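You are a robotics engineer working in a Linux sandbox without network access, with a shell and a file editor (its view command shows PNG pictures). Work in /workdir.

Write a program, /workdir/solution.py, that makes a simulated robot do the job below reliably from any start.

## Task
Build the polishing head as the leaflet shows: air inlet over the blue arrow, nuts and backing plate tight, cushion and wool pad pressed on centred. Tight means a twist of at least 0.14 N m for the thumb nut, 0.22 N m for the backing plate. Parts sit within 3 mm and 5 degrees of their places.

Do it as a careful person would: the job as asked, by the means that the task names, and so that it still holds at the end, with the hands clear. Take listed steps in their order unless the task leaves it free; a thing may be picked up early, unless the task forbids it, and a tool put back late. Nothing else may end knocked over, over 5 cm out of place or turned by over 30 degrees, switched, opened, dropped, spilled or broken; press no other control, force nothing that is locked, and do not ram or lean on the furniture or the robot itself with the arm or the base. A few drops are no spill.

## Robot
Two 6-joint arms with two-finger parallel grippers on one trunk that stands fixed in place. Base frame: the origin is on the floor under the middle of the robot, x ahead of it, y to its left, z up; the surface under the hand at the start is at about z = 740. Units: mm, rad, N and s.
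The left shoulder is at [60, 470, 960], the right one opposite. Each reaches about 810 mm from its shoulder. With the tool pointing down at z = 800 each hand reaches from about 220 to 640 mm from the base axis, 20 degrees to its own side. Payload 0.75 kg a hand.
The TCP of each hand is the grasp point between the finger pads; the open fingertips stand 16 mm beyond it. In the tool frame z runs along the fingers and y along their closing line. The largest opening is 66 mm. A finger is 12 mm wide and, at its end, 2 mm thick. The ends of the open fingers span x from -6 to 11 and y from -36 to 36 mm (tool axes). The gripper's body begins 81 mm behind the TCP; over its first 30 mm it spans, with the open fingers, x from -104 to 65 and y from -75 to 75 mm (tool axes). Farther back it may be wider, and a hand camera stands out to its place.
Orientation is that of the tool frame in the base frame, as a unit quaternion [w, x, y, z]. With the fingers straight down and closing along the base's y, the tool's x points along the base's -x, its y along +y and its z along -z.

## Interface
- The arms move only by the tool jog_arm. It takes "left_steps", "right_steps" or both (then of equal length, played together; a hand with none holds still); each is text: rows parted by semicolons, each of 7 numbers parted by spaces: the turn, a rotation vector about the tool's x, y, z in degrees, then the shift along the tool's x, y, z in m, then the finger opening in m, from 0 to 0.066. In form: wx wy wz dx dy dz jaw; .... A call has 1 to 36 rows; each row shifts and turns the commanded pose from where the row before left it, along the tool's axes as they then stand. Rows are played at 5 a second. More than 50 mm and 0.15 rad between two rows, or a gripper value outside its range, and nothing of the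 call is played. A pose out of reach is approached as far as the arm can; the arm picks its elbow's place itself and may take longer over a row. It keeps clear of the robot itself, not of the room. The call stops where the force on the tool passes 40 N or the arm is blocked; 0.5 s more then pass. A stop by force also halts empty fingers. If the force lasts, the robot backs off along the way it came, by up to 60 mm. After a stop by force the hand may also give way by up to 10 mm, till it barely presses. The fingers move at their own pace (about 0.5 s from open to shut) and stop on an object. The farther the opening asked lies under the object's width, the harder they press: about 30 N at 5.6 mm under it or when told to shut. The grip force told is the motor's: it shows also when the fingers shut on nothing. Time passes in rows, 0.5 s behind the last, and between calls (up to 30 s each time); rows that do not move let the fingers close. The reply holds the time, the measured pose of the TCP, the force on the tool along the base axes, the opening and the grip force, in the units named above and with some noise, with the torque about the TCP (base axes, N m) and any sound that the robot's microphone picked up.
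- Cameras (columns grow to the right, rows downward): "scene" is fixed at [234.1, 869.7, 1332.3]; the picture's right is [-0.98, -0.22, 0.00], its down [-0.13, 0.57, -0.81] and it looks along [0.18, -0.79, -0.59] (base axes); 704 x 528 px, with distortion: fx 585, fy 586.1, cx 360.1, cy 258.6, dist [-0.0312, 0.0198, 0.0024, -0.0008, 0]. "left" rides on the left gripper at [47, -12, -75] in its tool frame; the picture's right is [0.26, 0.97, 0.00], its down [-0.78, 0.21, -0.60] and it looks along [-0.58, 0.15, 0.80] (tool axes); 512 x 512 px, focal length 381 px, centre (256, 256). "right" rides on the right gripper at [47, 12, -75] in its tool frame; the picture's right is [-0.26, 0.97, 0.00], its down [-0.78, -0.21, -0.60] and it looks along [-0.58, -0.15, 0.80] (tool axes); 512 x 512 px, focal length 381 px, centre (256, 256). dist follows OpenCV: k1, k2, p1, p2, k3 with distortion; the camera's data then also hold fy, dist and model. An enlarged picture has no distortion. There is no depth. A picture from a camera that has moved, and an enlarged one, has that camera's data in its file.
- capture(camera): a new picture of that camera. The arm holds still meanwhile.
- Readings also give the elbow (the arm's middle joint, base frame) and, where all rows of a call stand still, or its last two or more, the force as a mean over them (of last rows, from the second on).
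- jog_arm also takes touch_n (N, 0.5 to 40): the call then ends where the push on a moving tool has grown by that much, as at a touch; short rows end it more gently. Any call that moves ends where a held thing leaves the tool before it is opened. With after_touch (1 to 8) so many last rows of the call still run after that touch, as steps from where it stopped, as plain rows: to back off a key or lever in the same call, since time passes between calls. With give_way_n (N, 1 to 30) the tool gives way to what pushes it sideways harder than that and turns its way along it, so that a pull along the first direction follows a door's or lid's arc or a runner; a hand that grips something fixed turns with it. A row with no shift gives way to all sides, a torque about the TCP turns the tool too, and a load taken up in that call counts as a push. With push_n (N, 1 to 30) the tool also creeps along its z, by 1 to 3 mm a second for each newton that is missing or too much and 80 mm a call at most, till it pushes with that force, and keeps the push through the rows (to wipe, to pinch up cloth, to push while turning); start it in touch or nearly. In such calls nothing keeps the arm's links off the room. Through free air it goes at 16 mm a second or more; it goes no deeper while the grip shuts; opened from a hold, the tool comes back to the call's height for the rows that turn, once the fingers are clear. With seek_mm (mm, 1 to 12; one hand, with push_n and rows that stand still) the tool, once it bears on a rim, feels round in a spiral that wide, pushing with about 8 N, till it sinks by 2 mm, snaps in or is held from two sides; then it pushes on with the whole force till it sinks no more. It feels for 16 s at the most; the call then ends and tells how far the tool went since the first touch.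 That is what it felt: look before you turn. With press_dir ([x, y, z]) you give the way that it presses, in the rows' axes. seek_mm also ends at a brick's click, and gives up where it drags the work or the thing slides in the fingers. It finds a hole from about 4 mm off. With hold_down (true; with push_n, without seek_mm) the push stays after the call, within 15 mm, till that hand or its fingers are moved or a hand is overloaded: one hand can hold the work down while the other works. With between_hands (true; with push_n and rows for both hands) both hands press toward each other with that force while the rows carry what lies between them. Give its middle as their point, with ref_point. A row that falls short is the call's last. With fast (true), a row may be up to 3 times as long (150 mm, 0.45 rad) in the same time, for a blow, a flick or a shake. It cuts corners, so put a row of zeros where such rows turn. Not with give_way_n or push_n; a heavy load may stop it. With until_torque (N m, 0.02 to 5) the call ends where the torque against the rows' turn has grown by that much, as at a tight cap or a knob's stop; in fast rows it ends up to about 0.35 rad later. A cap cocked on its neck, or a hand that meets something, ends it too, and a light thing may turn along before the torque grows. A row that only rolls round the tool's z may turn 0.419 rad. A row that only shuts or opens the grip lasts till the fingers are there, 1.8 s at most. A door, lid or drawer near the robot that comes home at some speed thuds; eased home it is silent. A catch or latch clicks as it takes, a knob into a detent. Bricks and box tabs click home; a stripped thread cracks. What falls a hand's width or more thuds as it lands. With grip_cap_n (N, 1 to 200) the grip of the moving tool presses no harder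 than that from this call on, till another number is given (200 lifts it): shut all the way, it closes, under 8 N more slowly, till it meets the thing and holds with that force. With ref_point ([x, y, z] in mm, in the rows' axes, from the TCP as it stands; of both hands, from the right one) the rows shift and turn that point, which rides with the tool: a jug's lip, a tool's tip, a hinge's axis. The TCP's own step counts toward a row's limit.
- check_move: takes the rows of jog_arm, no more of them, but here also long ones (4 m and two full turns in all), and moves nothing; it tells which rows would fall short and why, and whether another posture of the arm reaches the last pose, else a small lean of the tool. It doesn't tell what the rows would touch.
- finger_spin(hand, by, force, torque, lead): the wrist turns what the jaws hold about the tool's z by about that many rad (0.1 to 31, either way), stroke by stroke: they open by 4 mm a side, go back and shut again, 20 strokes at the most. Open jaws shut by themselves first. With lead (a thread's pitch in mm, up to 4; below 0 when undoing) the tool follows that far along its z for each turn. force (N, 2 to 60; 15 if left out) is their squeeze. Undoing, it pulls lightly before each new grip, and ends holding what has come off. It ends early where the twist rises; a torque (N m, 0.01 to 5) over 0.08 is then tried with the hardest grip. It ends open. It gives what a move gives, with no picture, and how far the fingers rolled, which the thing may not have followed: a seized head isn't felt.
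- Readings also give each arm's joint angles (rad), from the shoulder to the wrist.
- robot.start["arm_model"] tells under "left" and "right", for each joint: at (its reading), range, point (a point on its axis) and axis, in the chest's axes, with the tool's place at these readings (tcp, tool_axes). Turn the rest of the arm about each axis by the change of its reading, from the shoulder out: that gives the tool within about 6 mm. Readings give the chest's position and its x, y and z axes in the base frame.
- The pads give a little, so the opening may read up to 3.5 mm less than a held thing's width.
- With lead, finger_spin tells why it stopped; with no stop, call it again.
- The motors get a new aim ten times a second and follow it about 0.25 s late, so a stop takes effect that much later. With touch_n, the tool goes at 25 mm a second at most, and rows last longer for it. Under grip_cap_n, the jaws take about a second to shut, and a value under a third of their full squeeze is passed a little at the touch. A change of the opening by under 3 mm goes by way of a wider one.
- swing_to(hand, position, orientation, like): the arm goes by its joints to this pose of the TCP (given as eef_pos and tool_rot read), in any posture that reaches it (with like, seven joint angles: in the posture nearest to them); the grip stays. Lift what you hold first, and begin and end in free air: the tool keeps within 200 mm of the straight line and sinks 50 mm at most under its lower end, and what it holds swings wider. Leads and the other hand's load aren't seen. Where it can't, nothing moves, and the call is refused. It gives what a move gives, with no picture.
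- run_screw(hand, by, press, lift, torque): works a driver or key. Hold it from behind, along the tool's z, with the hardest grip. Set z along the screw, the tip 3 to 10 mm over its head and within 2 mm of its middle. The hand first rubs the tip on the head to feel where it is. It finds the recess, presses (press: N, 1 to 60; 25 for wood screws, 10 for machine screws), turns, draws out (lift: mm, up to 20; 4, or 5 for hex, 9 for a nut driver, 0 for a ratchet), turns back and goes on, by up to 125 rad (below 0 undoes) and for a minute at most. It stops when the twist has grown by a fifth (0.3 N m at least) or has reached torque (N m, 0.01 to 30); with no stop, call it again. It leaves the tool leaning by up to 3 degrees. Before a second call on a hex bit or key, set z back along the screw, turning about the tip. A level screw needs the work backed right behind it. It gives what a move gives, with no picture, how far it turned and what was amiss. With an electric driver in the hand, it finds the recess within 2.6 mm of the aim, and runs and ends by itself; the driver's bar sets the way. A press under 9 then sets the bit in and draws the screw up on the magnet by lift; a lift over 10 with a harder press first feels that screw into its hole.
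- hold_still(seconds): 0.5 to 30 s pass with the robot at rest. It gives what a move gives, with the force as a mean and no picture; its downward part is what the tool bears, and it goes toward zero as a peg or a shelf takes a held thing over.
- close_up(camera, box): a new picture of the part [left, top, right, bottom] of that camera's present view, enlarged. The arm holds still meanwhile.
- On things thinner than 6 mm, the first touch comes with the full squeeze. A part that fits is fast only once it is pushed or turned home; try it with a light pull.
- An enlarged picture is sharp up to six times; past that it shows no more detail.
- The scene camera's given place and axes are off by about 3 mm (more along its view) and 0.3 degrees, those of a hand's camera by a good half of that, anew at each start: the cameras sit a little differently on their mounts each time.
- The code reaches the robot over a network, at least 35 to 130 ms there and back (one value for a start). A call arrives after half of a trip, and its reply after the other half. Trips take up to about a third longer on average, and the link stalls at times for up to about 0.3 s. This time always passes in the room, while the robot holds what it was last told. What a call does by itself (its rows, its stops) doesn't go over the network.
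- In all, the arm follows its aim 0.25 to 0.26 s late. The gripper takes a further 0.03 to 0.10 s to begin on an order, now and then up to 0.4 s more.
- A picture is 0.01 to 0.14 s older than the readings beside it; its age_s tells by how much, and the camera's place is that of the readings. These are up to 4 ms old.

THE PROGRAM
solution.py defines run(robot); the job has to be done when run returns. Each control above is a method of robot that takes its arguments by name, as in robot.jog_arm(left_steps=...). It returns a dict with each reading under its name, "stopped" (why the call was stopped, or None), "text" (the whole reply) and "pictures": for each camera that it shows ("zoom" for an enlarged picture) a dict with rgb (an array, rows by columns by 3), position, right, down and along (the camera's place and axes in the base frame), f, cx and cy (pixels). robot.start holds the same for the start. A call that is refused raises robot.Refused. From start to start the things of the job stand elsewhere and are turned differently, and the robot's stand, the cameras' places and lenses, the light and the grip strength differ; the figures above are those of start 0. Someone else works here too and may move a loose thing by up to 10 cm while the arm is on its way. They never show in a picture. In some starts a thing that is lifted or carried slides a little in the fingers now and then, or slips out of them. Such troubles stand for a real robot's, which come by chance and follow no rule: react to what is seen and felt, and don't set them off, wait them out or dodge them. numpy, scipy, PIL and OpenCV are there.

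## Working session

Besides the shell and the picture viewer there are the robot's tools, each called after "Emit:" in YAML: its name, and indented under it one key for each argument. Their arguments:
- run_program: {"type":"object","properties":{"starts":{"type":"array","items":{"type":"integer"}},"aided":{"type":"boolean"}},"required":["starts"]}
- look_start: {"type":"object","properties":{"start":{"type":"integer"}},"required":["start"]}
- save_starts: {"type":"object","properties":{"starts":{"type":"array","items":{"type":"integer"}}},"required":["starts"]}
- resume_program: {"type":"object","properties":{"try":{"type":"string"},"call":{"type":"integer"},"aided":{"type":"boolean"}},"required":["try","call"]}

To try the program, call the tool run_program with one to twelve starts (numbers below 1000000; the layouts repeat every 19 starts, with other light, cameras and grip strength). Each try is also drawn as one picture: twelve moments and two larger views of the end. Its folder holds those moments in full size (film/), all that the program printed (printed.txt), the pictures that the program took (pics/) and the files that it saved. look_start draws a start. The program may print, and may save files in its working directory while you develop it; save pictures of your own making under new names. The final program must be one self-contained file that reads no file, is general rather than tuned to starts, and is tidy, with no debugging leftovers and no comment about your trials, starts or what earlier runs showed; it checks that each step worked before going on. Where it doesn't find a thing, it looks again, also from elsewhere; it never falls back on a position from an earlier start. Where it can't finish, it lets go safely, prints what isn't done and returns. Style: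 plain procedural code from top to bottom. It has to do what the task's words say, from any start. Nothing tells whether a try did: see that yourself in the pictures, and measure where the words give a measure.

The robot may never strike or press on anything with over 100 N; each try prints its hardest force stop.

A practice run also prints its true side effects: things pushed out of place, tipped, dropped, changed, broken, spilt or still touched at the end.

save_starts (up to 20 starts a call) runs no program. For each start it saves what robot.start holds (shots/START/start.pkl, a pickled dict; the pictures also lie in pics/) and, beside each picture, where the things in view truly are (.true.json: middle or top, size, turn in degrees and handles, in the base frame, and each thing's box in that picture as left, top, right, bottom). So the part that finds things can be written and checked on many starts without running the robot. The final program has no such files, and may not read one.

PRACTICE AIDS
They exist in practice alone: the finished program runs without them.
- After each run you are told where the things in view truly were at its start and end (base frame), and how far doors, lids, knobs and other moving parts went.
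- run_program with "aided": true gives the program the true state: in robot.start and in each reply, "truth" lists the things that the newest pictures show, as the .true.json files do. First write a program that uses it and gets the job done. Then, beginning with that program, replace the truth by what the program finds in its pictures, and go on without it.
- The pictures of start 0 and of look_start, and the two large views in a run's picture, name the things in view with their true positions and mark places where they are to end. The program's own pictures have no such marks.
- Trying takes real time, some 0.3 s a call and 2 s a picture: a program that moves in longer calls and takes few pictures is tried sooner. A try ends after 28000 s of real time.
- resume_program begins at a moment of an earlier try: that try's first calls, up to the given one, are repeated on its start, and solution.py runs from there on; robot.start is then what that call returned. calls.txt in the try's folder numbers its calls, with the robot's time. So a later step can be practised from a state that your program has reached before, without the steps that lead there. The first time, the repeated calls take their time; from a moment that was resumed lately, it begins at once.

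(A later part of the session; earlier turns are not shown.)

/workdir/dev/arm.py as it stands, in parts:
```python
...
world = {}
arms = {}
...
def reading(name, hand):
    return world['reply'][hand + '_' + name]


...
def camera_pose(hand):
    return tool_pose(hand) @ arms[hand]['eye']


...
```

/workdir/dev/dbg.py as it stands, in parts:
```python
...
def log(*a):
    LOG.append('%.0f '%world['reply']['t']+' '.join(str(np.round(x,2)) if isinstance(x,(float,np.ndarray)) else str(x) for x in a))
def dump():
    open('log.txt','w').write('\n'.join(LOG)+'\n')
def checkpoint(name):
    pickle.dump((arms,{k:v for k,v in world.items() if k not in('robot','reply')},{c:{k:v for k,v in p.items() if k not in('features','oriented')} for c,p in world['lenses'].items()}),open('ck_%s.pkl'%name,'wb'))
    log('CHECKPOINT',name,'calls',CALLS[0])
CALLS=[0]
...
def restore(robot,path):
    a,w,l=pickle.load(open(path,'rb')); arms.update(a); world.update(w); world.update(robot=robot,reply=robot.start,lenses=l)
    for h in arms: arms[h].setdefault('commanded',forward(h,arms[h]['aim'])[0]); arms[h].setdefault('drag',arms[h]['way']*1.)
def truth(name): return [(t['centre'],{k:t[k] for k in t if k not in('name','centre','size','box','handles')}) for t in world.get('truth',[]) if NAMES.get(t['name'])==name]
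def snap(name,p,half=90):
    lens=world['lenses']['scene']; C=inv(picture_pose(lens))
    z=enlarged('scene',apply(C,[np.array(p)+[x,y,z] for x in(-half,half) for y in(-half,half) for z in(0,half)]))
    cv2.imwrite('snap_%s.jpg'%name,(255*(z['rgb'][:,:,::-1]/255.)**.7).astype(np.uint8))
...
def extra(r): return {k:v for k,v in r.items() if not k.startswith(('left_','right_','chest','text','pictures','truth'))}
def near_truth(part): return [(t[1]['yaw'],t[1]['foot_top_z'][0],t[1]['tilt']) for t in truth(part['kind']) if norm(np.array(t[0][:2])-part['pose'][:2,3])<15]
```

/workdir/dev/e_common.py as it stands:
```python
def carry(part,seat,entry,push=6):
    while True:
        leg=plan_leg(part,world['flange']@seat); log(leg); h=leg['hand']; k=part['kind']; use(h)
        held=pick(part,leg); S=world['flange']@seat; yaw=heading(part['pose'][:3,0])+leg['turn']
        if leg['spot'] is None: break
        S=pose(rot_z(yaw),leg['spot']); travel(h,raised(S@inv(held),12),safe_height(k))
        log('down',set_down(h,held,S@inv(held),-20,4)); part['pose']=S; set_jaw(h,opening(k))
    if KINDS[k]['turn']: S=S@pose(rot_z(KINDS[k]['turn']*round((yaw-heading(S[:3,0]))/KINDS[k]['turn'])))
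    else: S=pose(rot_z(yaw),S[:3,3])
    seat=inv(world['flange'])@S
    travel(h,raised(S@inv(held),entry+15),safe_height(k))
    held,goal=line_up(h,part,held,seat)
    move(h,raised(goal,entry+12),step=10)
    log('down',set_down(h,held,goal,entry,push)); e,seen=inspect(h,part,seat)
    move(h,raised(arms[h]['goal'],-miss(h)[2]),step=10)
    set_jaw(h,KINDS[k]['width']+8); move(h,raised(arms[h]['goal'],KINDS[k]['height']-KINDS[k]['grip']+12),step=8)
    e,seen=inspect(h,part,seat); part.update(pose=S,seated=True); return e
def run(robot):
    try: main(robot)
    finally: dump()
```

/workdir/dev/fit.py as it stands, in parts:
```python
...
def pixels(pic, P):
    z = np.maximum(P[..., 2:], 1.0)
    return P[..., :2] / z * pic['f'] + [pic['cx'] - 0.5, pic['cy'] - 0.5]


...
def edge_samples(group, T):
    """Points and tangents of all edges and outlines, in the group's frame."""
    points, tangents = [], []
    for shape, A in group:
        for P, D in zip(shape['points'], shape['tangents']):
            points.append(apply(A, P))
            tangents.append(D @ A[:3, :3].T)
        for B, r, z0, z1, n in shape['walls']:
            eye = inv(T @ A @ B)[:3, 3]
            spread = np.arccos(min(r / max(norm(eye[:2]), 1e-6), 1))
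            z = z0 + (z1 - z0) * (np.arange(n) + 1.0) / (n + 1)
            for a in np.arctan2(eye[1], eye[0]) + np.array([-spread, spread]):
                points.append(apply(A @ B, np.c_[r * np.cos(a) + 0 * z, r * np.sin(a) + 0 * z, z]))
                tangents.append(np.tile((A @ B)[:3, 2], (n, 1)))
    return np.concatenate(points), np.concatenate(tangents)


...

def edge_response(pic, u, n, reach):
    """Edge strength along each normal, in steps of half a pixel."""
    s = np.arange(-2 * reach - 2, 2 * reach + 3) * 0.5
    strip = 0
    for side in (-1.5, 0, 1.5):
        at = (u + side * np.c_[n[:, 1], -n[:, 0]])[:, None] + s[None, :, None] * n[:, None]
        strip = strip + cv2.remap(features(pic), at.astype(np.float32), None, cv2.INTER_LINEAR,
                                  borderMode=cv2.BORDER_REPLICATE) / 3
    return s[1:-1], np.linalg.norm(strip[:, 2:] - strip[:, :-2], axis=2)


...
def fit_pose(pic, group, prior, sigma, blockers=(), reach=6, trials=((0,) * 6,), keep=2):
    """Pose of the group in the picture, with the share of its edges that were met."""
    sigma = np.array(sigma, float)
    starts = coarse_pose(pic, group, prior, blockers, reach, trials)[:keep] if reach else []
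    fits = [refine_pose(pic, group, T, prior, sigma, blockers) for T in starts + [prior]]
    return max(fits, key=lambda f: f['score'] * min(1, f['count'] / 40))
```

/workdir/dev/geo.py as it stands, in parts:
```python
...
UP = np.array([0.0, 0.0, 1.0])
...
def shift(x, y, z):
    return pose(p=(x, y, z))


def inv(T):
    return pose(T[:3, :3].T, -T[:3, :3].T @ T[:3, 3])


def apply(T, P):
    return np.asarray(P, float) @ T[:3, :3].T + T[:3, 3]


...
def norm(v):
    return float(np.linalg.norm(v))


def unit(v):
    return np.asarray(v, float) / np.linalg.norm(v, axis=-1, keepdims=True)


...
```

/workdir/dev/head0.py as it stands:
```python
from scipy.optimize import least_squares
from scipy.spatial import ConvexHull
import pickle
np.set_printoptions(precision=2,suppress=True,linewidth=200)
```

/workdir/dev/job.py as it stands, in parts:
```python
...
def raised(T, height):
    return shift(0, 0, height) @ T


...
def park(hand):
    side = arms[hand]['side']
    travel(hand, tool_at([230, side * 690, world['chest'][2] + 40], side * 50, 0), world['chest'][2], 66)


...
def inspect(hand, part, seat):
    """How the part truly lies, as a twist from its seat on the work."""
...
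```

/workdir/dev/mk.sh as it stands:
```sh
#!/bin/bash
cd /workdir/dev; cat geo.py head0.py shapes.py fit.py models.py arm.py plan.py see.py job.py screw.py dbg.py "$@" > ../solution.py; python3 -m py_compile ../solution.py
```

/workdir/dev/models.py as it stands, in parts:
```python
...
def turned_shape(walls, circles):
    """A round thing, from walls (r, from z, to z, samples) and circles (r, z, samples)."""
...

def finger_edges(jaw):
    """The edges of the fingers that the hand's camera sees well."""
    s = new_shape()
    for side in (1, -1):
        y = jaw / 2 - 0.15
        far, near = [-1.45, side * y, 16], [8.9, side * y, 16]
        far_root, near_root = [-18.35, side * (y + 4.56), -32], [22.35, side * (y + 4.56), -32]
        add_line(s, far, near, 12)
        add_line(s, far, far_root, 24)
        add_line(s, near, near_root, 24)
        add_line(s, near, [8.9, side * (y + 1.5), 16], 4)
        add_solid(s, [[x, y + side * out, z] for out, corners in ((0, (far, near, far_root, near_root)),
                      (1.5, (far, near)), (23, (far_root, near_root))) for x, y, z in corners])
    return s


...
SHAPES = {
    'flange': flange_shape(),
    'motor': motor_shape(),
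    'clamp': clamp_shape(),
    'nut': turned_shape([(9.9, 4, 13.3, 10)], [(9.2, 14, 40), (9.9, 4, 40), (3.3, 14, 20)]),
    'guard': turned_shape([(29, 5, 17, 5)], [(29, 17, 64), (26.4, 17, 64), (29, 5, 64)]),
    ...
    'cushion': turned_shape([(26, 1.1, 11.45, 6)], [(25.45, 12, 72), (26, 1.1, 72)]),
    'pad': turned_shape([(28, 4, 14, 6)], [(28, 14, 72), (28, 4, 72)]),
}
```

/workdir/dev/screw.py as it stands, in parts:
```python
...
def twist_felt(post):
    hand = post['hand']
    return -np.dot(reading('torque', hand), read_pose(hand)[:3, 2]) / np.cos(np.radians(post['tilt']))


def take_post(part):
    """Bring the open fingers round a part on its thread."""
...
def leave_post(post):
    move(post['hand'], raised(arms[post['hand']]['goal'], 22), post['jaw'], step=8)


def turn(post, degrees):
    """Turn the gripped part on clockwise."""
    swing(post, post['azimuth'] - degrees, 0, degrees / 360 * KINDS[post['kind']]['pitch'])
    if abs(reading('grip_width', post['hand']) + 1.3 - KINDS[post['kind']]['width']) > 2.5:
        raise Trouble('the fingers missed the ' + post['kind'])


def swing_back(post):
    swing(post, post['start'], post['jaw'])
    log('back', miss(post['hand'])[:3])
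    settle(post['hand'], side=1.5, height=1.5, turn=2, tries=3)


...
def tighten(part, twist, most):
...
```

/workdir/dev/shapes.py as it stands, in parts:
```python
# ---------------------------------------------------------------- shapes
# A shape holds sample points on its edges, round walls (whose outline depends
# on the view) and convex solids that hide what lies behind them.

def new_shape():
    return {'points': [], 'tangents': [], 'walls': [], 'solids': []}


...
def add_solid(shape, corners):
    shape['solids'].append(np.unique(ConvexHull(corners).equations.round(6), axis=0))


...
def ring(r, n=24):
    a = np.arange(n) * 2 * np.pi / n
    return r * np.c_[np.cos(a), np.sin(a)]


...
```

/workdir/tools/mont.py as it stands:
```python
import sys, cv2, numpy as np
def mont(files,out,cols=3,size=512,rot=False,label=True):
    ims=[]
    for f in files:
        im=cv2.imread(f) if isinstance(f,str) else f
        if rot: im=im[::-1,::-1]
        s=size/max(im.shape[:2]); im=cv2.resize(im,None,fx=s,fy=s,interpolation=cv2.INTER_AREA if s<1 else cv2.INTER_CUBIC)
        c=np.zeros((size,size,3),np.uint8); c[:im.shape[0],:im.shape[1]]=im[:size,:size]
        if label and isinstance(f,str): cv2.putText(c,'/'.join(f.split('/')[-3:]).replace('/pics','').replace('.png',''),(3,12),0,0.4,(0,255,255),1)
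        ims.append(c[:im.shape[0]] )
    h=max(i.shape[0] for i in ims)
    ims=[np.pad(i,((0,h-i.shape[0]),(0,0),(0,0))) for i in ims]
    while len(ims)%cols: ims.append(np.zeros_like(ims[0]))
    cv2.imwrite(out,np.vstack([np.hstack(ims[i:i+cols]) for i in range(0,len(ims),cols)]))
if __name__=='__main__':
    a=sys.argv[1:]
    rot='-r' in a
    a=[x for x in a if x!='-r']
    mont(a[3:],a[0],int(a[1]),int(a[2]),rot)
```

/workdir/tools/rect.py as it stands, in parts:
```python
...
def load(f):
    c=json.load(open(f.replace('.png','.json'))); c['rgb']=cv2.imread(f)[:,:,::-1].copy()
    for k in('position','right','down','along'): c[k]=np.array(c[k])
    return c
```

```bash
cd /workdir; sed 's/np\.\(int\|float\)64//g' runs/022_start4/log.txt | cut -c1-170 > /tmp/l.txt; grep -B3 -A0 'inspect' /tmp/l.txt | sed -n '1,/CHECK/p' | grep -v 'fit\|insp' | head -12; sed -n '/CHECKPOINT tight/,$p' /tmp/l.txt | head -130
```

```text
--
834   230 18.6 0.25 [8.3, -7.8, -3.2] [(128.0, 815.0, 0)]
--
860   322 18.1 0.3 [1.6, -1.8, -6.2] [(-141.0, 815.0, 0)]
--
894   234 18.1 0.38 [6.4, -4.3, -2.5] [(-156.0, 815.0, 0)]
--
962 down 0.3
--
1007 down -2.24
917 CHECKPOINT tight calls 488
917 {'hand': 'left', 'tilt': (12), 'azimuth': (340), 'turn': (350), 'spot': None, 'cost': (3.488269870569548)}
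  fit 9 0.95 n163 [ 0.61 -0.63 -0.94 -0.    0.05  0.03]
926 hover [-1.15 -2.76  0.71  0.6  -0.03 -0.93]
933 grasp [-0.3  -0.2  -0.18 -0.22 -0.34 -0.19]
934 width 56.8 33.2 [-0.3  -0.1  -0.08 -0.15 -0.35  0.17]
  fit 10 0.92 n151 [ 0.05  0.19  0.02 -0.08  0.12 -0.  ]
937 lifted 56.8 [ 0.05  0.19  0.02 -0.08  0.12 -0.  ]
  fit 11 0.91 n151 [-0.03  0.    0.01  0.04  0.04  0.  ]
  fit 12 0.64 n284 [-0.33  0.52 -0.57  0.32  0.27 -0.24]
942 lineup [-0.3  -2.52 36.   -0.99 -0.55  0.52]
944    low 28.5 [0.   0.95 0.4  0.26 0.25 0.12] [-1.7, 0.8, 0.8]
945    low 25.5 [ 0.49  0.62 -0.29  0.14  0.03 -0.35] [0.3, -0.5, 1.0]
946    low 24.0 [-0.17 -0.53 -0.4  -0.31  0.16 -0.17] [-0.8, 0.4, 1.6]
946    low 22.5 [-0.55 -0.48 -0.12 -0.18  0.37  0.2 ] [1.5, -0.4, 2.1]
947    low 22.0 [0.32 0.61 0.18 0.03 0.19 0.  ] [-1.7, 0.3, 1.1]
948    low 21.5 [-0.15 -0.53  0.19 -0.02  0.09  0.11] [-0.8, 0.0, 1.2]
949    low 20.0 [-0.16 -1.04  0.4  -0.04 -0.15 -0.24] [-2.0, 2.0, 0.4]
950    low 19.5 [-0.   -0.12  0.39 -0.02 -0.04 -0.13] [1.3, -0.3, 1.5]
950    low 18.0 [-0.25  0.5  -0.02  0.    0.08  0.01] [1.0, -0.7, 2.6]
951    low 16.5 [-0.82  0.95 -1.14  0.08  0.3  -0.1 ] [1.1, -0.4, 1.2]
952    low 15.0 [ 0.21  0.16 -0.05  0.13  0.17  0.13] [2.2, -0.7, 2.0]
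953    low 13.5 [ 0.31  0.37 -0.65  0.13  0.17  0.13] [0.0, 0.7, 2.8]
954    low 12.0 [ 0.34  0.33 -0.25 -0.    0.09  0.13] [0.7, -0.8, 1.5]
954    low 10.5 [ 0.04  0.44 -0.05 -0.    0.08  0.13] [1.7, -0.7, 2.1]
955    low 9.0 [ 0.13  0.08 -0.98 -0.26  0.39  0.1 ] [0.7, -0.8, 2.8]
956    low 7.5 [-0.03  0.41 -1.08  0.09  0.29 -0.12] [2.0, -1.5, 3.0]
957    low 6.0 [ 0.06  0.12 -0.89  0.09  0.29 -0.11] [2.2, -1.2, 1.8]
958    low 4.5 [ 0.04  0.18 -0.88  0.01  0.07  0.  ] [0.1, -1.2, 1.6]
958    low 3.0 [ 0.27  0.37 -0.08 -0.01 -0.03  0.03] [0.6, -0.6, 2.4]
959    low 1.5 [-0.1   0.16 -0.27 -0.05 -0.14  0.04] [1.1, -2.7, 2.3]
960    low -0.0 [-0.2   0.07 -0.18 -0.05 -0.14  0.04] [-0.1, -1.9, 5.9]
961    low -1.5 [-0.74  0.17 -1.69 -0.03 -0.02  0.15] [-0.7, -2.1, 4.0]
962    low -3.0 [-1.11  0.35 -3.3   0.15  0.16  0.04] [-2.1, 0.2, 9.3]
962 down 0.3
  fit 13 0.59 n306 [ 0.33  0.19 -0.23  0.21 -0.12 -0.26]
  fit 14 0.91 n151 [ 1.01 -0.02  0.04 -0.08  0.18  0.  ]
963 inspect 0.91 [ 1.01 -0.02  0.04 -0.08  0.18  0.  ] [([491.0, 170.0, 837.0], {'yaw': -144.0, 'tilt': 0, 'foot_top_z': [829.0, 846.0]})]
  fit 15 0.61 n338 [-0.43  0.05 -0.63  0.29  0.27 -0.3 ]
  fit 16 0.93 n163 [ 0.23  0.17 -0.06 -0.13 -0.19  0.  ]
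969 inspect 0.93 [ 0.23  0.17 -0.06 -0.13 -0.19  0.  ] [([490.0, 170.0, 837.0], {'yaw': -144.0, 'tilt': 0, 'foot_top_z': [829.0, 846.0]})]
969 E [ 0.23  0.17 -0.06 -0.13 -0.19  0.  ]
969 [([490.0, 170.0, 837.0], {'yaw': -144.0, 'tilt': 0, 'foot_top_z': [829.0, 846.0]})]
969 CHECKPOINT guard calls 542
969 {'hand': 'left', 'tilt': (0), 'azimuth': (340), 'turn': (350), 'spot': None, 'cost': (3.0039584217040787)}
  fit 17 0.68 n111 [ 0.34 -0.75 -0.24  0.03 -0.07  0.01]
976 hover [-0.08  0.75  1.77  0.39  0.1  -0.46]
981 grasp [ 1.28  0.12  0.71 -0.17 -0.49  0.25]
983 width 49.6 32.8 [ 0.23  0.34  0.61 -0.13 -0.27  0.25]
  fit 18 0.68 n95 [ 1.17 -0.87  0.12 -0.18 -0.38 -0.  ]
985 lifted 49.6 [ 1.17 -0.87  0.12 -0.18 -0.38 -0.  ]
  fit 19 0.75 n96 [-0.12  0.03  0.1   0.07  0.18 -0.  ]
  fit 20 0.53 n474 [ 0.1  -0.17 -0.19  0.09  0.27  0.15]
990 lineup [-1.51 -2.48 23.71 -0.4  -0.39  0.13]
992    low 19.0 [-1.82 -1.55  0.88  0.17  0.16 -0.59] [1.0, -0.7, 2.2]
993    low 16.0 [ 0.27  0.37  1.29  0.08 -0.17  0.13] [-2.6, 2.4, 0.3]
994    low 14.5 [-0.17  0.82  1.08  0.14  0.05  0.25] [2.6, -1.8, 1.5]
995    low 14.0 [-0.61 -0.75  0.97 -0.18  0.14 -0.33] [-1.8, 1.0, 1.2]
996    low 13.5 [ 0.52  0.4   1.18 -0.24 -0.08 -0.  ] [1.2, -1.5, 2.0]
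996    low 13.0 [ 0.14 -0.5   1.38 -0.03 -0.14  0.25] [2.1, -1.4, 0.6]
997    low 11.5 [ 0.25 -0.58  0.28 -0.03 -0.14 -0.11] [-0.5, 0.5, -0.2]
998    low 11.0 [ 0.25 -0.58 -0.12 -0.03 -0.14 -0.11] [-1.0, 0.2, 1.2]
999    low 10.5 [ 0.4  -0.86  0.78 -0.16 -0.22 -0.11] [-3.9, 1.6, 0.7]
1000    low 9.0 [-0.94  0.76  0.67  0.36 -0.01 -0.  ] [1.9, -1.4, 2.6]
1000    low 7.5 [-0.72  0.63  0.57  0.47 -0.04 -0.  ] [1.6, -1.8, 1.8]
1001    low 6.0 [-0.26  0.2   0.05  0.07  0.19  0.01] [-1.1, 1.4, 0.5]
1002    low 4.5 [-0.11  0.02 -0.55 -0.07  0.11  0.01] [-1.2, 1.1, 0.0]
1003    low 3.0 [-0.36  0.31 -1.35  0.07  0.19  0.02] [0.8, -0.6, 1.3]
1004    low 1.5 [-0.36  0.21 -1.06  0.07  0.19  0.02] [1.1, -1.1, 2.5]
1004    low -0.0 [ 0.04 -0.19 -1.06  0.07  0.19  0.02] [0.6, -1.1, 1.7]
1005    low -1.5 [ 0.75  0.22  0.24 -0.09 -0.    0.03] [0.1, -0.1, -1.3]
1006    low -3.0 [ 0.33  0.26 -0.76 -0.2   0.03  0.03] [0.3, -1.5, 5.3]
1007    low -4.5 [ 0.23  0.26 -2.26 -0.2   0.03  0.03] [-0.2, -1.5, 9.0]
1007 down -2.24
  fit 21 0.55 n447 [ 0.27 -0.15 -0.2   0.05  0.15  0.08]
  fit 22 0.73 n95 [-0.05 -0.46 -2.23  0.02 -0.1   0.  ]
1008 inspect 0.73 [-0.05 -0.46 -2.23  0.02 -0.1   0.  ] [([490.0, 169.0, 852.0], {'yaw': -19.0, 'tilt': 0, 'foot_top_z': [837.0, 867.0]})]
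  fit 23 0.55 n476 [-0.04 -0.29 -0.72  0.08  0.16  0.05]
  fit 24 0.80 n110 [-0.41 -0.61 -1.96  0.16 -0.07  0.  ]
1014 inspect 0.8 [-0.41 -0.61 -1.96  0.16 -0.07  0.  ] [([490.0, 169.0, 852.0], {'yaw': -19.0, 'tilt': 0, 'foot_top_z': [837.0, 867.0]})]
1014 E [-0.41 -0.61 -1.96  0.16 -0.07  0.  ]
1014 [([490.0, 169.0, 852.0], {'yaw': -19.0, 'tilt': 0, 'foot_top_z': [837.0, 867.0]})]
1014 CHECKPOINT plate calls 590
```

```bash
cd /workdir
cd dev; cat > e14.py <<'E'
def main(robot):
    restore(robot,'/workdir/runs/022_start4/ck_plate.pkl'); CALLS[0]=590
    P={p['kind']:p for p in world['parts']}
    part=P['plate']; part['pose'][2,3]=740+96.5; part['seat']=world['flange']@shift(0,0,91)
    post=take_post(part); h=post['hand']; log(post); felt=[0]; total=0
    for step in range(330):
        d=30 if total<900 else 10
        if post['azimuth']-d<post['end']: swing_back(post)
        turn(post,d); total+=d; felt.append(twist_felt(post))
        log(' ',total,reading('grip_width',h),felt[-1],reading('force',h),near_truth(part))
        if min(felt[-2:])>0.32: break
    leave_post(post); e,seen=inspect(h,part,inv(world['flange'])@part['pose']); part['pose']=raised(part['pose'],e[2]); log(part['pose'][2,3]-740)
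    checkpoint('screwed')
    top=part['pose'][2,3]-740+30
    log('E',carry(P['cushion'],shift(0,0,top),2)); log(truth('cushion')); snap('cushion',[490,170,820],60)
    checkpoint('cushion')
E
./mk.sh e_common.py e14.py
```

```text
(no output)
```

Emit:
resume_program:
  try: "022_start4"
  call: 590
  aided: true

```text
start 4: the program ran to its end; ended at 1234 s after 152 calls; force stops 0; side effects: none; picture: runs/023_start4/film.png
truly, at the start (base frame, mm): air motor middle [346.0, 194.0, 788.0], turned 13.0 degrees; clamp flange middle [421.0, 434.0, 749.0], turned -58.0 degrees; splash guard middle [611.0, 218.0, 748.0], turned -133.0 degrees; thumb nut middle [381.0, 115.0, 747.0], turned -173.0 degrees; thumb nut middle [567.0, 81.0, 747.0], turned -134.0 degrees; thumb nut middle [431.0, -15.0, 747.0], turned -107.0 degrees; backing plate middle [545.0, 339.0, 755.0], turned -9.0 degrees; foam cushion middle [573.0, 3.0, 746.0], turned 57.0 degrees; small wool pad middle [472.0, -115.0, 749.0], turned 2.0 degrees; mounting flange middle [490.0, 170.0, 786.0], turned -90.0 degrees
truly, at the end (base frame, mm): air motor middle [482.0, 170.0, 799.0], turned -90.0 degrees; clamp flange middle [500.0, 170.0, 818.0], turned -90.0 degrees; thumb nut middle [530.0, 170.0, 822.0], turned -139.0 degrees; thumb nut middle [470.0, 205.0, 822.0], turned -156.0 degrees; thumb nut middle [470.0, 136.0, 822.0], turned 128.0 degrees; backing plate middle [490.0, 170.0, 847.0], turned -45.0 degrees; small wool pad middle [472.0, -115.0, 749.0], turned 2.0 degrees; mounting flange middle [490.0, 170.0, 786.0], turned -91.0 degrees; leaflet middle [774.0, 162.0, 873.0], turned -91.0 degrees; test amplifier middle [555.0, -885.0, 790.0],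 turned -90.0 degrees
```

```bash
cd /workdir; sed 's/np\.\(int\|float\)64//g' runs/023_start4/log.txt | cut -c1-170 | grep -v back > /tmp/l.txt; sed -n '1,/CHECK/p' /tmp/l.txt | awk 'NR<8 || NR%6==0' | head -40; grep -B22 'CHECKPOINT screwed' /tmp/l.txt; sed -n '/CHECKPOINT screwed/,$p' /tmp/l.txt | head -60
```

```text
  fit 1 0.59 n393 [ 0.19 -1.17  0.25 -0.23  0.07 -0.53]
  fit 2 0.69 n109 [ 0.37 -0.58 -0.77  0.66 -0.15 -0.  ]
1020 inspect 0.69 [ 0.37 -0.58 -0.77  0.66 -0.15 -0.  ] [([490.0, 169.0, 852.0], {'yaw': -19.0, 'tilt': 0, 'foot_top_z': [837.0, 867.0]})]
1025 {'hand': 'left', 'kind': 'plate', 'tilt': (0), 'start': (424), 'end': (224), 'azimuth': (424), 'jaw': 57.4, 'place': array([490.56, 168.58, 835.99]), 'error': array(
1027   30 50.1 0.02 [-7.4, 4.6, 2.1] [(-48.0, 837.0, 0)]
1028   60 50.1 0.03 [-6.2, 3.9, 2.5] [(-78.0, 837.0, 0)]
1030   90 50.1 0.06 [-1.1, 1.3, 1.3] [(-108.0, 837.0, 0)]
1046   240 50.2 0.06 [-3.7, 2.3, 4.1] [(103.0, 836.0, 0)]
1064   420 49.8 0.08 [-1.1, 1.6, 3.2] [(-76.0, 835.0, 0)]
1081   600 49.0 0.07 [-5.2, 3.6, 1.7] [(110.0, 835.0, 0)]
1097   780 49.8 0.04 [-5.8, 4.8, 4.6] [(-66.0, 834.0, 0)]
1106   920 49.8 0.06 [7.9, -4.3, 0.9] [(154.0, 834.0, 0)]
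1120   980 50.3 0.06 [-0.7, 0.7, 3.8] [(100.0, 834.0, 0)]
1126   1040 50.2 0.06 [3.7, -1.6, -0.2] [(40.0, 833.0, 0)]
1132   1100 50.2 0.04 [5.6, -3.5, 0.6] [(-19.0, 833.0, 0)]
1146   1160 49.5 0.07 [-3.4, 3.0, 4.0] [(-75.0, 833.0, 0)]
1152   1220 49.5 0.08 [-1.9, 1.2, 5.4] [(-135.0, 833.0, 0)]
1158   1280 49.5 0.03 [5.8, -3.3, 1.1] [(165.0, 833.0, 0)]
1172   1340 50.5 0.06 [-5.0, 3.1, 0.2] [(111.0, 832.0, 0)]
1178   1400 50.5 0.05 [-3.9, 3.0, 2.9] [(50.0, 832.0, 0)]
1184   1460 50.5 0.07 [4.7, -2.1, -0.2] [(-9.0, 832.0, 0)]
  fit 4 0.65 n107 [ 0.19  1.29 -3.73 -2.37  0.97 -0.  ]
1171   1330 50.5 0.07 [-4.8, 2.6, 1.4] [(121.0, 832.0, 0)]
1172   1340 50.5 0.06 [-5.0, 3.1, 0.2] [(111.0, 832.0, 0)]
1173   1350 50.5 0.04 [-3.8, 1.7, 3.1] [(101.0, 832.0, 0)]
1174   1360 50.5 0.05 [-4.9, 3.4, 0.9] [(91.0, 832.0, 0)]
1175   1370 50.5 0.05 [-4.6, 3.3, 1.5] [(81.0, 832.0, 0)]
1176   1380 50.5 0.07 [-4.8, 4.4, 3.9] [(71.0, 832.0, 0)]
1177   1390 50.5 0.08 [-4.7, 2.9, 2.9] [(61.0, 832.0, 0)]
1178   1400 50.5 0.05 [-3.9, 3.0, 2.9] [(50.0, 832.0, 0)]
1179   1410 50.5 0.07 [-3.9, 3.4, 6.5] [(40.0, 832.0, 0)]
1180   1420 50.5 0.08 [-5.9, 5.0, 3.8] [(30.0, 832.0, 0)]
1181   1430 50.5 0.09 [-1.8, 1.7, 5.4] [(20.0, 832.0, 0)]
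1182   1440 50.5 0.13 [4.8, -1.8, 2.0] [(11.0, 832.0, 0)]
1183   1450 50.5 0.03 [4.8, -3.1, 0.8] [(1.0, 832.0, 0)]
1184   1460 50.5 0.07 [4.7, -2.1, -0.2] [(-9.0, 832.0, 0)]
1185   1470 50.5 0.11 [3.9, -2.2, -0.1] [(-19.0, 832.0, 0)]
1186   1480 50.5 0.25 [7.8, -4.2, 1.5] [(-28.0, 832.0, 0)]
1187   1490 50.5 0.48 [9.3, -5.5, 0.6] [(-36.0, 832.0, 0)]
1188   1500 50.5 0.73 [7.9, -4.8, 0.0] [(-45.0, 832.0, 0)]
  fit 3 0.51 n391 [ 0.34 -0.29 -0.44 -0.17 -0.1  -0.61]
  fit 4 0.65 n107 [ 0.19  1.29 -3.73 -2.37  0.97 -0.  ]
1191 inspect 0.65 [ 0.19  1.29 -3.73 -2.37  0.97 -0.  ] [([490.0, 170.0, 847.0], {'yaw': -45.0, 'tilt': 0, 'foot_top_z': [832.0, 862.0]})]
1191 92.77
1191 CHECKPOINT screwed calls 701
1191 CHECKPOINT screwed calls 701
1191 {'hand': 'left', 'tilt': (36), 'azimuth': (320), 'turn': (10), 'spot': None, 'cost': (6.6035682370434285)}
  fit 5 0.86 n100 [ 0.75  0.31 -2.72  0.05 -0.01  0.06]
1201 hover [-1.65  2.15 -2.33  0.61 -0.03 -0.84]
1208 grasp [ 0.08  0.33  1.62 -0.42 -0.04  0.02]
1209 width 50.3 32.6 [ 0.51 -0.23  1.87 -0.71 -0.2  -0.06]
  fit 6 0.93 n99 [-0.18  0.11 -0.1   0.07 -0.11 -0.  ]
1211 lifted 50.3 [-0.18  0.11 -0.1   0.07 -0.11 -0.  ]
  fit 7 0.92 n99 [ 0.02 -0.02 -0.08 -0.    0.02  0.  ]
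  fit 8 0.50 n170 [ 0.59  0.39 -1.52 -0.19 -0.24 -0.12]
1216 lineup [ 0.   -1.16 19.28 -0.6   0.13  1.08]
1218    low 11.0 [-0.03  0.49 -0.53  0.36  0.01 -0.28] [0.2, -2.0, 1.9]
1219    low 8.0 [-0.34 -1.36 -0.42 -0.08  0.12 -0.28] [1.1, -0.3, 1.8]
1220    low 6.5 [0.13 1.2  0.19 0.04 0.49 0.11] [1.4, -0.3, 2.0]
1221    low 5.0 [-0.47 -0.17  0.58  0.31  0.27 -0.17] [0.3, 1.0, 1.7]
1222    low 3.5 [ 0.37 -0.52  1.12 -0.09  0.26 -0.03] [0.2, 0.1, 0.5]
1222    low 3.0 [0.04 0.04 0.97 0.41 0.14 0.11] [0.0, 0.5, 1.6]
1223    low 1.5 [ 0.   -0.15  0.41  0.32  0.01 -0.38] [-0.3, -0.4, 1.2]
1224    low -0.0 [-0.03 -0.28 -0.6   0.02  0.24 -0.  ] [0.5, 0.3, 2.4]
1225    low -1.5 [-0.88 -0.04 -2.05  0.05  0.49  0.12] [-0.5, 0.0, 4.0]
1226 SOUND heard: snap
1226    low -3.0 [-0.67  0.41 -2.53  0.08  0.27  0.49] [-0.7, 0.5, 6.3]
1226    low -4.5 [-0.88  0.53 -3.94  0.01  0.39  0.46] [-3.8, 2.2, 10.0]
1226 down -0.56
  fit 9 0.58 n260 [-1.27  1.09  0.17  0.14  0.52 -0.81]
  fit 10 0.96 n69 [ 0.93 -0.67 -2.23 -0.59 -0.79  0.  ]
1228 inspect 0.96 [ 0.93 -0.67 -2.23 -0.59 -0.79  0.  ] [([491.0, 170.0, 868.0], {'yaw': 67.0, 'tilt': 0, 'foot_top_z': [862.0, 874.0]})]
  fit 11 0.53 n183 [ 0.07  0.17 -1.25 -0.33 -0.33 -0.15]
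  fit 12 0.93 n84 [ 0.78 -0.58 -1.25  0.15 -0.06  0.  ]
1234 inspect 0.93 [ 0.78 -0.58 -1.25  0.15 -0.06  0.  ] [([490.0, 170.0, 868.0], {'yaw': 67.0, 'tilt': 0, 'foot_top_z': [862.0, 874.0]})]
1234 E [ 0.78 -0.58 -1.25  0.15 -0.06  0.  ]
1234 [([490.0, 170.0, 868.0], {'yaw': 67.0, 'tilt': 0, 'foot_top_z': [862.0, 874.0]})]
1234 CHECKPOINT cushion calls 742
```

```bash
cd /workdir
cd dev; cat > e14.py <<'E'
def main(robot):
    restore(robot,'/workdir/runs/023_start4/ck_cushion.pkl'); CALLS[0]=742
    P={p['kind']:p for p in world['parts']}
    P['plate']['pose'][2,3]=740+91.7; P['cushion']['pose'][2,3]=740+121.7
    global look
    _look=look; keep=[]
    def look(hand,group,T,*a,**k):
        global enlarged
        _e=enlarged
        def enlarged(c,Pp):
            pic=_e(c,Pp); keep.append(({k:v for k,v in pic.items()},inv(camera_pose(hand))@T,camera_pose(hand),reading('grip_width',hand),arms[hand]['eye'],group[0][0] is SHAPES['pad'])); return pic
        r=_look(hand,group,T,*a,**k); enlarged=_e; return r
    try:
        log('E',carry(P['pad'],shift(0,0,133.7),2,12)); log(truth('pad')); snap('pad',[490,170,840],60)
    finally: pickle.dump(keep,open('keep.pkl','wb'))
    log(extra(world['reply']))
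    checkpoint('pad')
    park('left'); snap('end',[490,170,840],60)
E
./mk.sh e_common.py e14.py
```

```text
(no output)
```

Emit:
resume_program:
  try: "023_start4"
  call: 742
  aided: true

```text
start 4: the program ran to its end; ended at 1337 s after 77 calls; force stops 0; side effects: none; picture: runs/024_start4/film.png
truly, at the start (base frame, mm): air motor middle [346.0, 194.0, 788.0], turned 13.0 degrees; clamp flange middle [421.0, 434.0, 749.0], turned -58.0 degrees; splash guard middle [611.0, 218.0, 748.0], turned -133.0 degrees; thumb nut middle [381.0, 115.0, 747.0], turned -173.0 degrees; thumb nut middle [567.0, 81.0, 747.0], turned -134.0 degrees; thumb nut middle [431.0, -15.0, 747.0], turned -107.0 degrees; backing plate middle [545.0, 339.0, 755.0], turned -9.0 degrees; foam cushion middle [573.0, 3.0, 746.0], turned 57.0 degrees; small wool pad middle [472.0, -115.0, 749.0], turned 2.0 degrees; mounting flange middle [490.0, 170.0, 786.0], turned -90.0 degrees
truly, at the end (base frame, mm): air motor middle [482.0, 170.0, 799.0], turned -90.0 degrees; clamp flange middle [500.0, 170.0, 818.0], turned -90.0 degrees; splash guard middle [491.0, 171.0, 837.0], turned -144.0 degrees; thumb nut middle [530.0, 170.0, 822.0], turned -139.0 degrees; thumb nut middle [470.0, 205.0, 822.0], turned -156.0 degrees; thumb nut middle [470.0, 136.0, 822.0], turned 128.0 degrees; backing plate middle [491.0, 170.0, 847.0], turned -45.0 degrees; foam cushion middle [491.0, 170.0, 868.0], turned 67.0 degrees; small wool pad middle [481.0, -125.0, 749.0], turned 4.0 degrees; test amplifier middle [555.0, -885.0, 790.0], turned -90.0 degrees
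```

```bash
cd /workdir; sed 's/np\.\(int\|float\)64//g' runs/024_start4/log.txt | cut -c1-170; cd runs/024_start4; python3 ../../tools/mont.py /tmp/m1.png 4 400 fit*.jpg snap*.jpg
```

```text
1234 {'hand': 'right', 'tilt': (0), 'azimuth': (40), 'turn': (20), 'spot': array([320.,   0., 740.]), 'cost': (6.0022146740894495)}
  fit 1 0.24 n87 [-5.67 -0.03  0.06 -0.   -0.04 -0.  ]
1250 hover [ -4.82  -4.99 -16.75  -1.39   0.86   0.13]
1256 grasp [ 0.34  0.05  0.59 -0.07 -0.1  -0.13]
1258 width 0.0 26.1 [ 1.34 -3.35 -0.84 -0.15  0.11 -0.35]
  fit 2 0.20 n67 [ 0.57  1.91 -0.3  -0.18  0.07  0.  ]
1260 lifted 0.0 [ 0.57  1.91 -0.3  -0.18  0.07  0.  ]
1267    low 9.0 [ -1.44  -2.77 -11.09  -0.53   0.56  -0.07] [-0.5, 1.0, 2.3]
1268    low 6.0 [ 0.37  0.13 -6.66 -0.05  0.18 -0.07] [-0.1, 2.0, 1.7]
1268    low 3.0 [ 1.12  0.35 -3.99 -0.19 -0.03  0.19] [-0.4, 1.0, 1.7]
1269    low 0.0 [ 1.94  2.89 -0.53  0.45 -0.45  0.25] [-2.6, -2.9, 1.1]
1270    low -3.0 [-0.71 -0.78 -0.25 -0.57  0.15 -0.32] [-0.3, -0.1, 1.6]
1271    low -6.0 [ 0.01  0.32 -0.02 -0.2  -0.03 -0.07] [-1.9, -3.1, 1.5]
1272    low -9.0 [ 0.39  1.44  0.22  0.02 -0.17 -0.07] [-2.5, -5.2, 3.2]
1272    low -12.0 [-0.16  0.86  1.52  0.17 -0.21 -0.07] [-3.1, -5.9, 1.8]
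1272 down -13.52
1274 {'hand': 'left', 'tilt': (0), 'azimuth': (300), 'turn': (30), 'spot': None, 'cost': (3.0020772623404066)}
  fit 3 0.00 n108 [-0.04 -0.08  0.    0.   -0.   -0.  ]
1294 hover [-2.33  3.81  0.53  0.31  0.41 -0.72]
1300 grasp [ 0.24  0.03  1.09 -0.85 -0.23  0.22]
1301 width 0.2 25.9 [ 0.14  0.13  1.09 -0.85 -0.23  0.22]
  fit 4 0.00 n69 [0. 0. 0. 0. 0. 0.]
1304 lifted 0.2 [ 0.  0. -0. -0. -0.  0.]
  fit 5 0.23 n69 [-0.44  1.42 -0.46 -0.73 -0.81 -0.  ]
  fit 6 0.54 n474 [ 0.02 -0.   -0.61 -0.13  0.2  -0.06]
1309 lineup [ 2.68  1.31 16.6  -1.32 -0.74  1.38]
1312    low 11.0 [ 0.55 -0.91  3.6   0.01 -0.34 -0.58] [-6.1, 3.7, -1.4]
1312    low 9.5 [0.08 0.66 2.32 0.36 0.04 0.15] [-0.4, 0.0, 2.0]
1313    low 8.0 [-0.81  0.63  1.8  -0.05  0.27  0.13] [-7.0, 4.4, -0.3]
1314    low 6.5 [-0.55  1.15  0.4  -0.02  0.38  0.13] [2.0, -0.3, 1.4]
1315    low 5.0 [-0.89  0.46 -1.   -0.05  0.27 -0.2 ] [-1.8, 0.1, -0.1]
1316    low 3.5 [-1.43 -0.76 -2.39  0.24  0.07 -0.21] [0.2, -1.4, 2.1]
1316    low 2.0 [ 1.15  1.21 -1.3   0.19 -0.15  0.12] [2.4, -1.0, 2.0]
1317    low 1.5 [ 0.47 -0.77  0.09 -0.06 -0.2  -0.09] [-1.2, 1.6, -0.4]
1318    low -0.0 [ 0.35 -1.1   1.18 -0.13 -0.42 -0.09] [-4.1, 2.7, 0.2]
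1319    low -1.5 [-0.16  0.71  2.09  0.08 -0.12 -0.2 ] [1.9, 0.0, 1.5]
1320    low -3.0 [ 0.04  0.9   0.79  0.08 -0.12 -0.08] [2.1, -0.7, 1.9]
1320    low -4.5 [-0.06  0.24  0.47 -0.32  0.1   0.18] [-4.6, 2.4, -0.1]
1321    low -6.0 [ 0.47 -0.46 -0.13 -0.2  -0.28  0.4 ] [-1.3, -0.2, 1.7]
1322    low -7.5 [ 0.14 -0.32 -1.53 -0.17 -0.17  0.15] [-0.9, 0.3, 5.2]
1323    low -9.0 [-0.27  0.17 -2.72 -0.03 -0.09 -0.19] [-1.4, 1.5, 9.1]
1324    low -10.5 [-0.59  0.21 -4.12  0.06  0.24 -0.18] [0.9, 0.8, 12.7]
1324    low -12.0 [-0.68  0.24 -5.62  0.17  0.21 -0.18] [-1.8, 1.2, 14.3]
1324 down -6.38
  fit 7 0.56 n404 [ 0.35 -0.23 -0.94 -0.19  0.39  0.02]
  fit 8 0.39 n69 [ 1.73  2.21 -1.42  0.45  1.13 -0.  ]
1325 inspect 0.39 [ 1.73  2.21 -1.42  0.45  1.13 -0.  ] [([481.0, -125.0, 749.0], {'yaw': 4.0, 'tilt': 0, 'foot_top_z': [740.0, 758.0]})]
  fit 9 0.56 n433 [-0.11 -0.07 -0.7  -0.11  0.43 -0.04]
  fit 10 0.33 n106 [ 2.62  5.1  -1.98 -1.05 -0.22 -0.  ]
1331 inspect 0.33 [ 2.62  5.1  -1.98 -1.05 -0.22 -0.  ] [([481.0, -125.0, 749.0], {'yaw': 4.0, 'tilt': 0, 'foot_top_z': [740.0, 758.0]})]
1331 E [ 2.62  5.1  -1.98 -1.05 -0.22 -0.  ]
1331 [([481.0, -125.0, 749.0], {'yaw': 4.0, 'tilt': 0, 'foot_top_z': [740.0, 758.0]})]
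1331 {'stopped': None, 't': 1331.1}
1331 CHECKPOINT pad calls 817
```

View /tmp/m1.png

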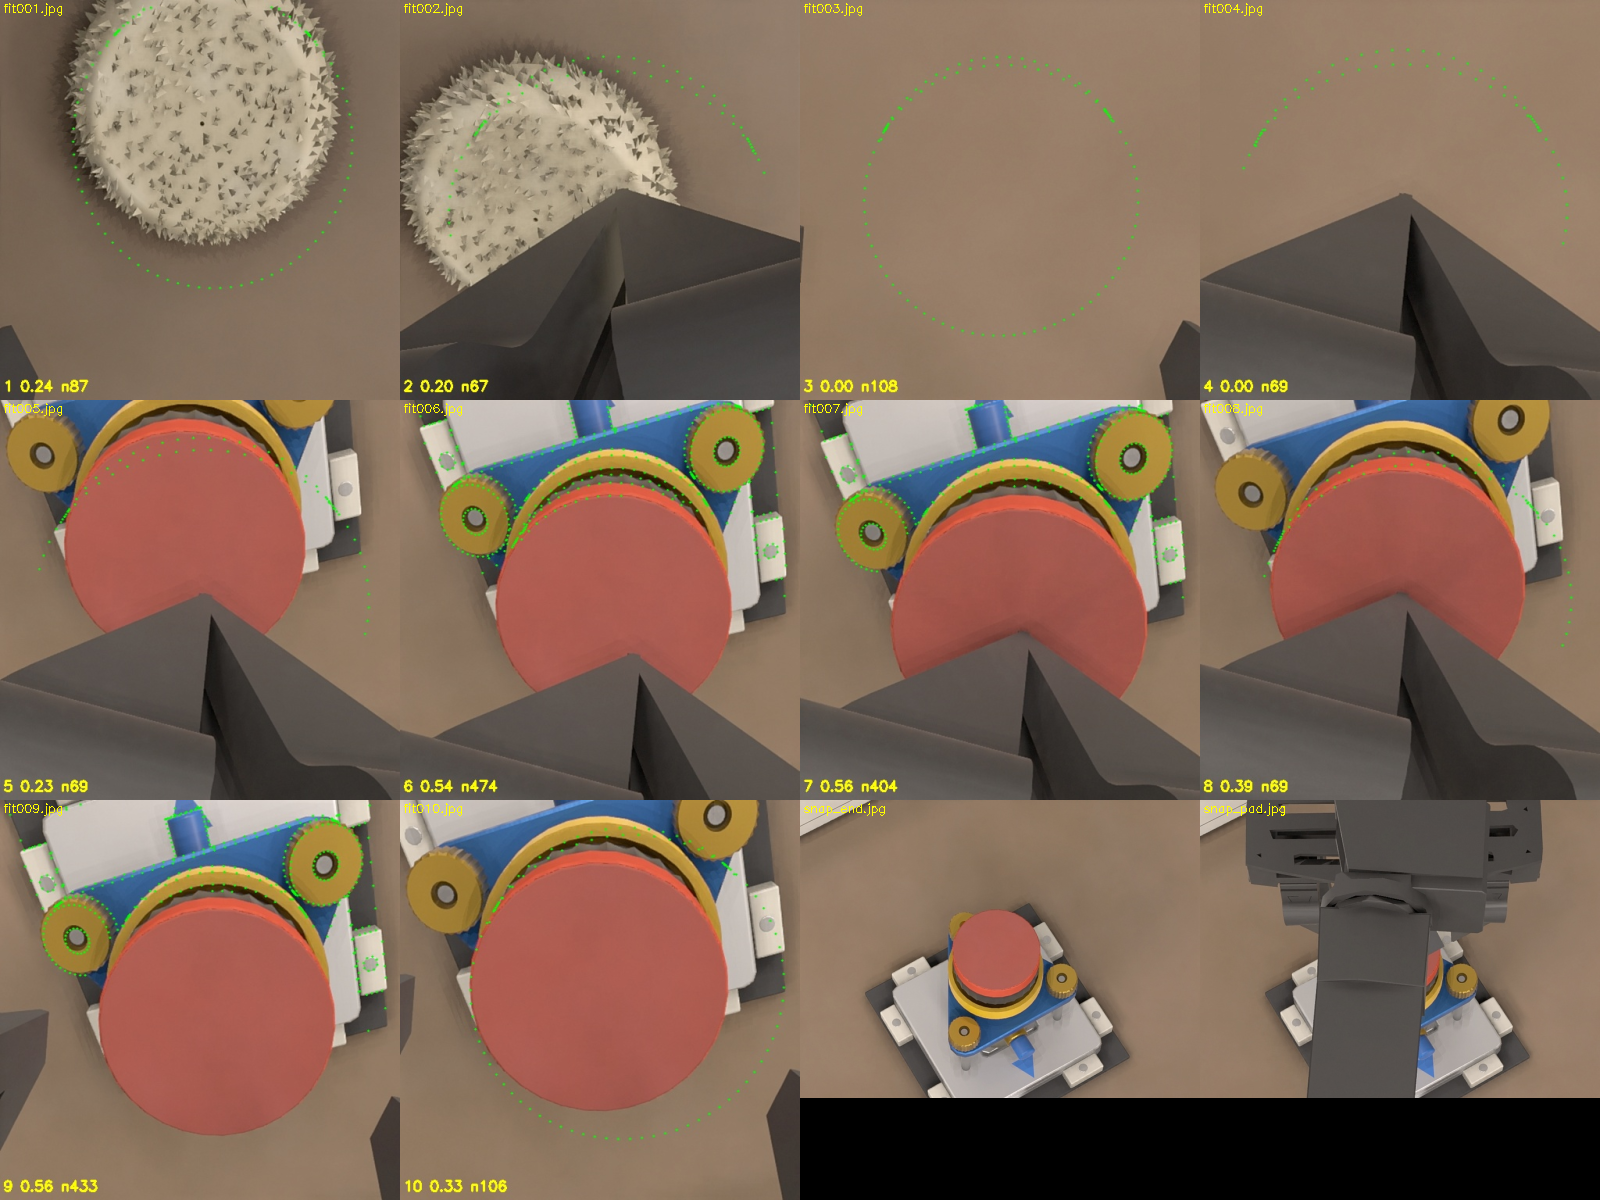

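```bash
cd /workdir/dev; python3 - <<'E'
s=open('shapes.py').read()
s=s.replace("'walls': [], 'solids': []}","'walls': [], 'rolls': [], 'solids': []}")
s=s.replace("# A shape holds sample points on its edges, round walls (whose outline depends\n# on the view) and convex solids that hide what lies behind them.",
"# A shape holds sample points on its edges, round walls and rolled rims (whose\n# outlines depend on the view) and convex solids that hide what lies behind them.")
open('shapes.py','w').write(s)
s=open('fit.py').read()
s=s.replace('''    return np.concatenate(points), np.concatenate(tangents)
''','''        for r, z, thickness in shape['rolls']:
            out = np.c_[ring(1, 96), np.zeros(96)]
            rays = r * out + z * UP - inv(T @ A)[:3, 3]
            normals = unit((rays * out).sum(axis=1, keepdims=True) * UP - rays[:, 2:] * out)
            points.append(apply(A, r * out + z * UP + thickness / 2 * normals))
            tangents.append(unit(np.cross(normals, rays)) @ A[:3, :3].T)
    return np.concatenate(points), np.concatenate(tangents)
''')
s=s.replace('''def edge_response(pic, u, n, reach):''','''def smooth_wool(pic, T):
    """Make the picture's features show only the outline of the wool that is expected at T."""
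    rgb = cv2.GaussianBlur(pic['rgb'].astype(np.float32), (0, 0), 1.5) + 3
    tint = np.log(rgb[..., [0, 2]] / rgb[..., 1:2])
    u = pixels(pic, apply(T, [[*c, 16] for r in (4, 8, 12, 16) for c in ring(r)]))
    own = np.median(cv2.remap(tint, u[None].astype(np.float32), None, cv2.INTER_NEAREST,
                              borderMode=cv2.BORDER_REPLICATE)[0], axis=0)
    wool = (np.linalg.norm((tint - own) / [0.075, 0.11], axis=2) < 1).astype(np.float32)
    blur = max(1.0, 0.9 * pic['f'] / T[2, 3])
    wool = (cv2.GaussianBlur(wool, (0, 0), blur) > 0.5).astype(np.float32)
    pic['features'] = cv2.merge([6 * cv2.GaussianBlur(wool, (0, 0), 2)] * 3)


def edge_response(pic, u, n, reach):''')
s=s.replace('''    sigma = np.array(sigma, float)
''','''    sigma = np.array(sigma, float)
    if group[0][0]['rolls']:
        smooth_wool(pic, prior)
''')
open('fit.py','w').write(s)
s=open('models.py').read()
s=s.replace("    'pad': turned_shape([(28, 4, 14, 6)], [(28, 14, 72), (28, 4, 72)]),","    'pad': pad_shape(),")
s=s.replace('''def finger_edges(jaw):''','''def pad_shape():
    s = new_shape()
    s['rolls'].append((21.5, 9, 15))
    add_solid(s, [[*c, z] for r, z in ((22, 2), (26.5, 4.5), (26.5, 13.5), (22, 16)) for c in ring(r)])
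    return s


def finger_edges(jaw):''')
open('models.py','w').write(s)
E
grep -h -A12 'small wool' ../shots/4/pics/*scene*.true.json | tr -d ' \n' | cut -c1-300; python3 - <<'E'
import json,glob
for f in glob.glob('/workdir/shots/4/pics/*scene*.true.json'):
    j=json.load(open(f))
    for t in (j if isinstance(j,list) else j['things']): print(t['name'],t.get('size'))
E
ls ../runs/008_start0 | head -20; cat e5.py | cut -c1-250
```

```text
{"time_s":0.0,"things":[{"name":"airmotor","centre":[346.0,194.0,788.0],"size":[45.0,62.0,97.0],"yaw":13.0,"tilt":0,"foot_top_z":[740.0,837.0],"box":[376,305,407,340]},{"name":"clampflange","centre":[421.0,434.0,749.0],"size":[90.0,81.0,19.0],"yaw":-58.0,"tilt":0,"foot_top_z":[740.0,759.0],"box":[22
air motor [45.0, 62.0, 97.0]
clamp flange [90.0, 81.0, 19.0]
splash guard [58.0, 58.0, 17.0]
thumb nut [20.0, 19.0, 14.0]
thumb nut [20.0, 19.0, 14.0]
thumb nut [20.0, 19.0, 14.0]
backing plate [52.0, 52.0, 30.0]
foam cushion [52.0, 52.0, 12.0]
small wool pad [58.0, 58.0, 18.0]
mounting flange [104.0, 104.0, 83.0]
calls.txt
film
film.png
pics
printed.txt
solution.py
def run(robot):
    set_up(robot); h='left'; out=[]; rng=np.random.default_rng(0)
    p=[450,200,930]; move(h,tool_at(p,outward(h,p),10)); measure_friction(h); print(arms[h]['friction']*1e3,arms[h]['trim']*1e3)
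    for p,tilt in(([470,200,900],0),([530,120,900],0),([530,20,900],28),([470,50,900],15),([350,300,900],0),([520,70,900],20)):
        T=tool_at(p,outward(h,p)+rng.uniform(-20,20),tilt)
        move(h,shift(0,0,25)@T); move(h,T,step=10); e0=miss(h,TIP); t=world['reply']['t']
        ok=settle(h); s='%s %s %.1f %s'%(e0,ok,world['reply']['t']-t,miss(h,TIP)[:3])
        E=[]
        for k in range(1,9):
            e=miss(h,TIP); trim(h,TIP,e*[1,1,.5,1,1,1]); follow(h,[shift(0,0,-2*k)@T]); E.append(miss(h,TIP))
        E=np.array(E); print(s,'|',np.linalg.norm(E[:,:2],axis=1).round(1),E[:,2].round(1))
        move(h,shift(0,0,25)@T)
```

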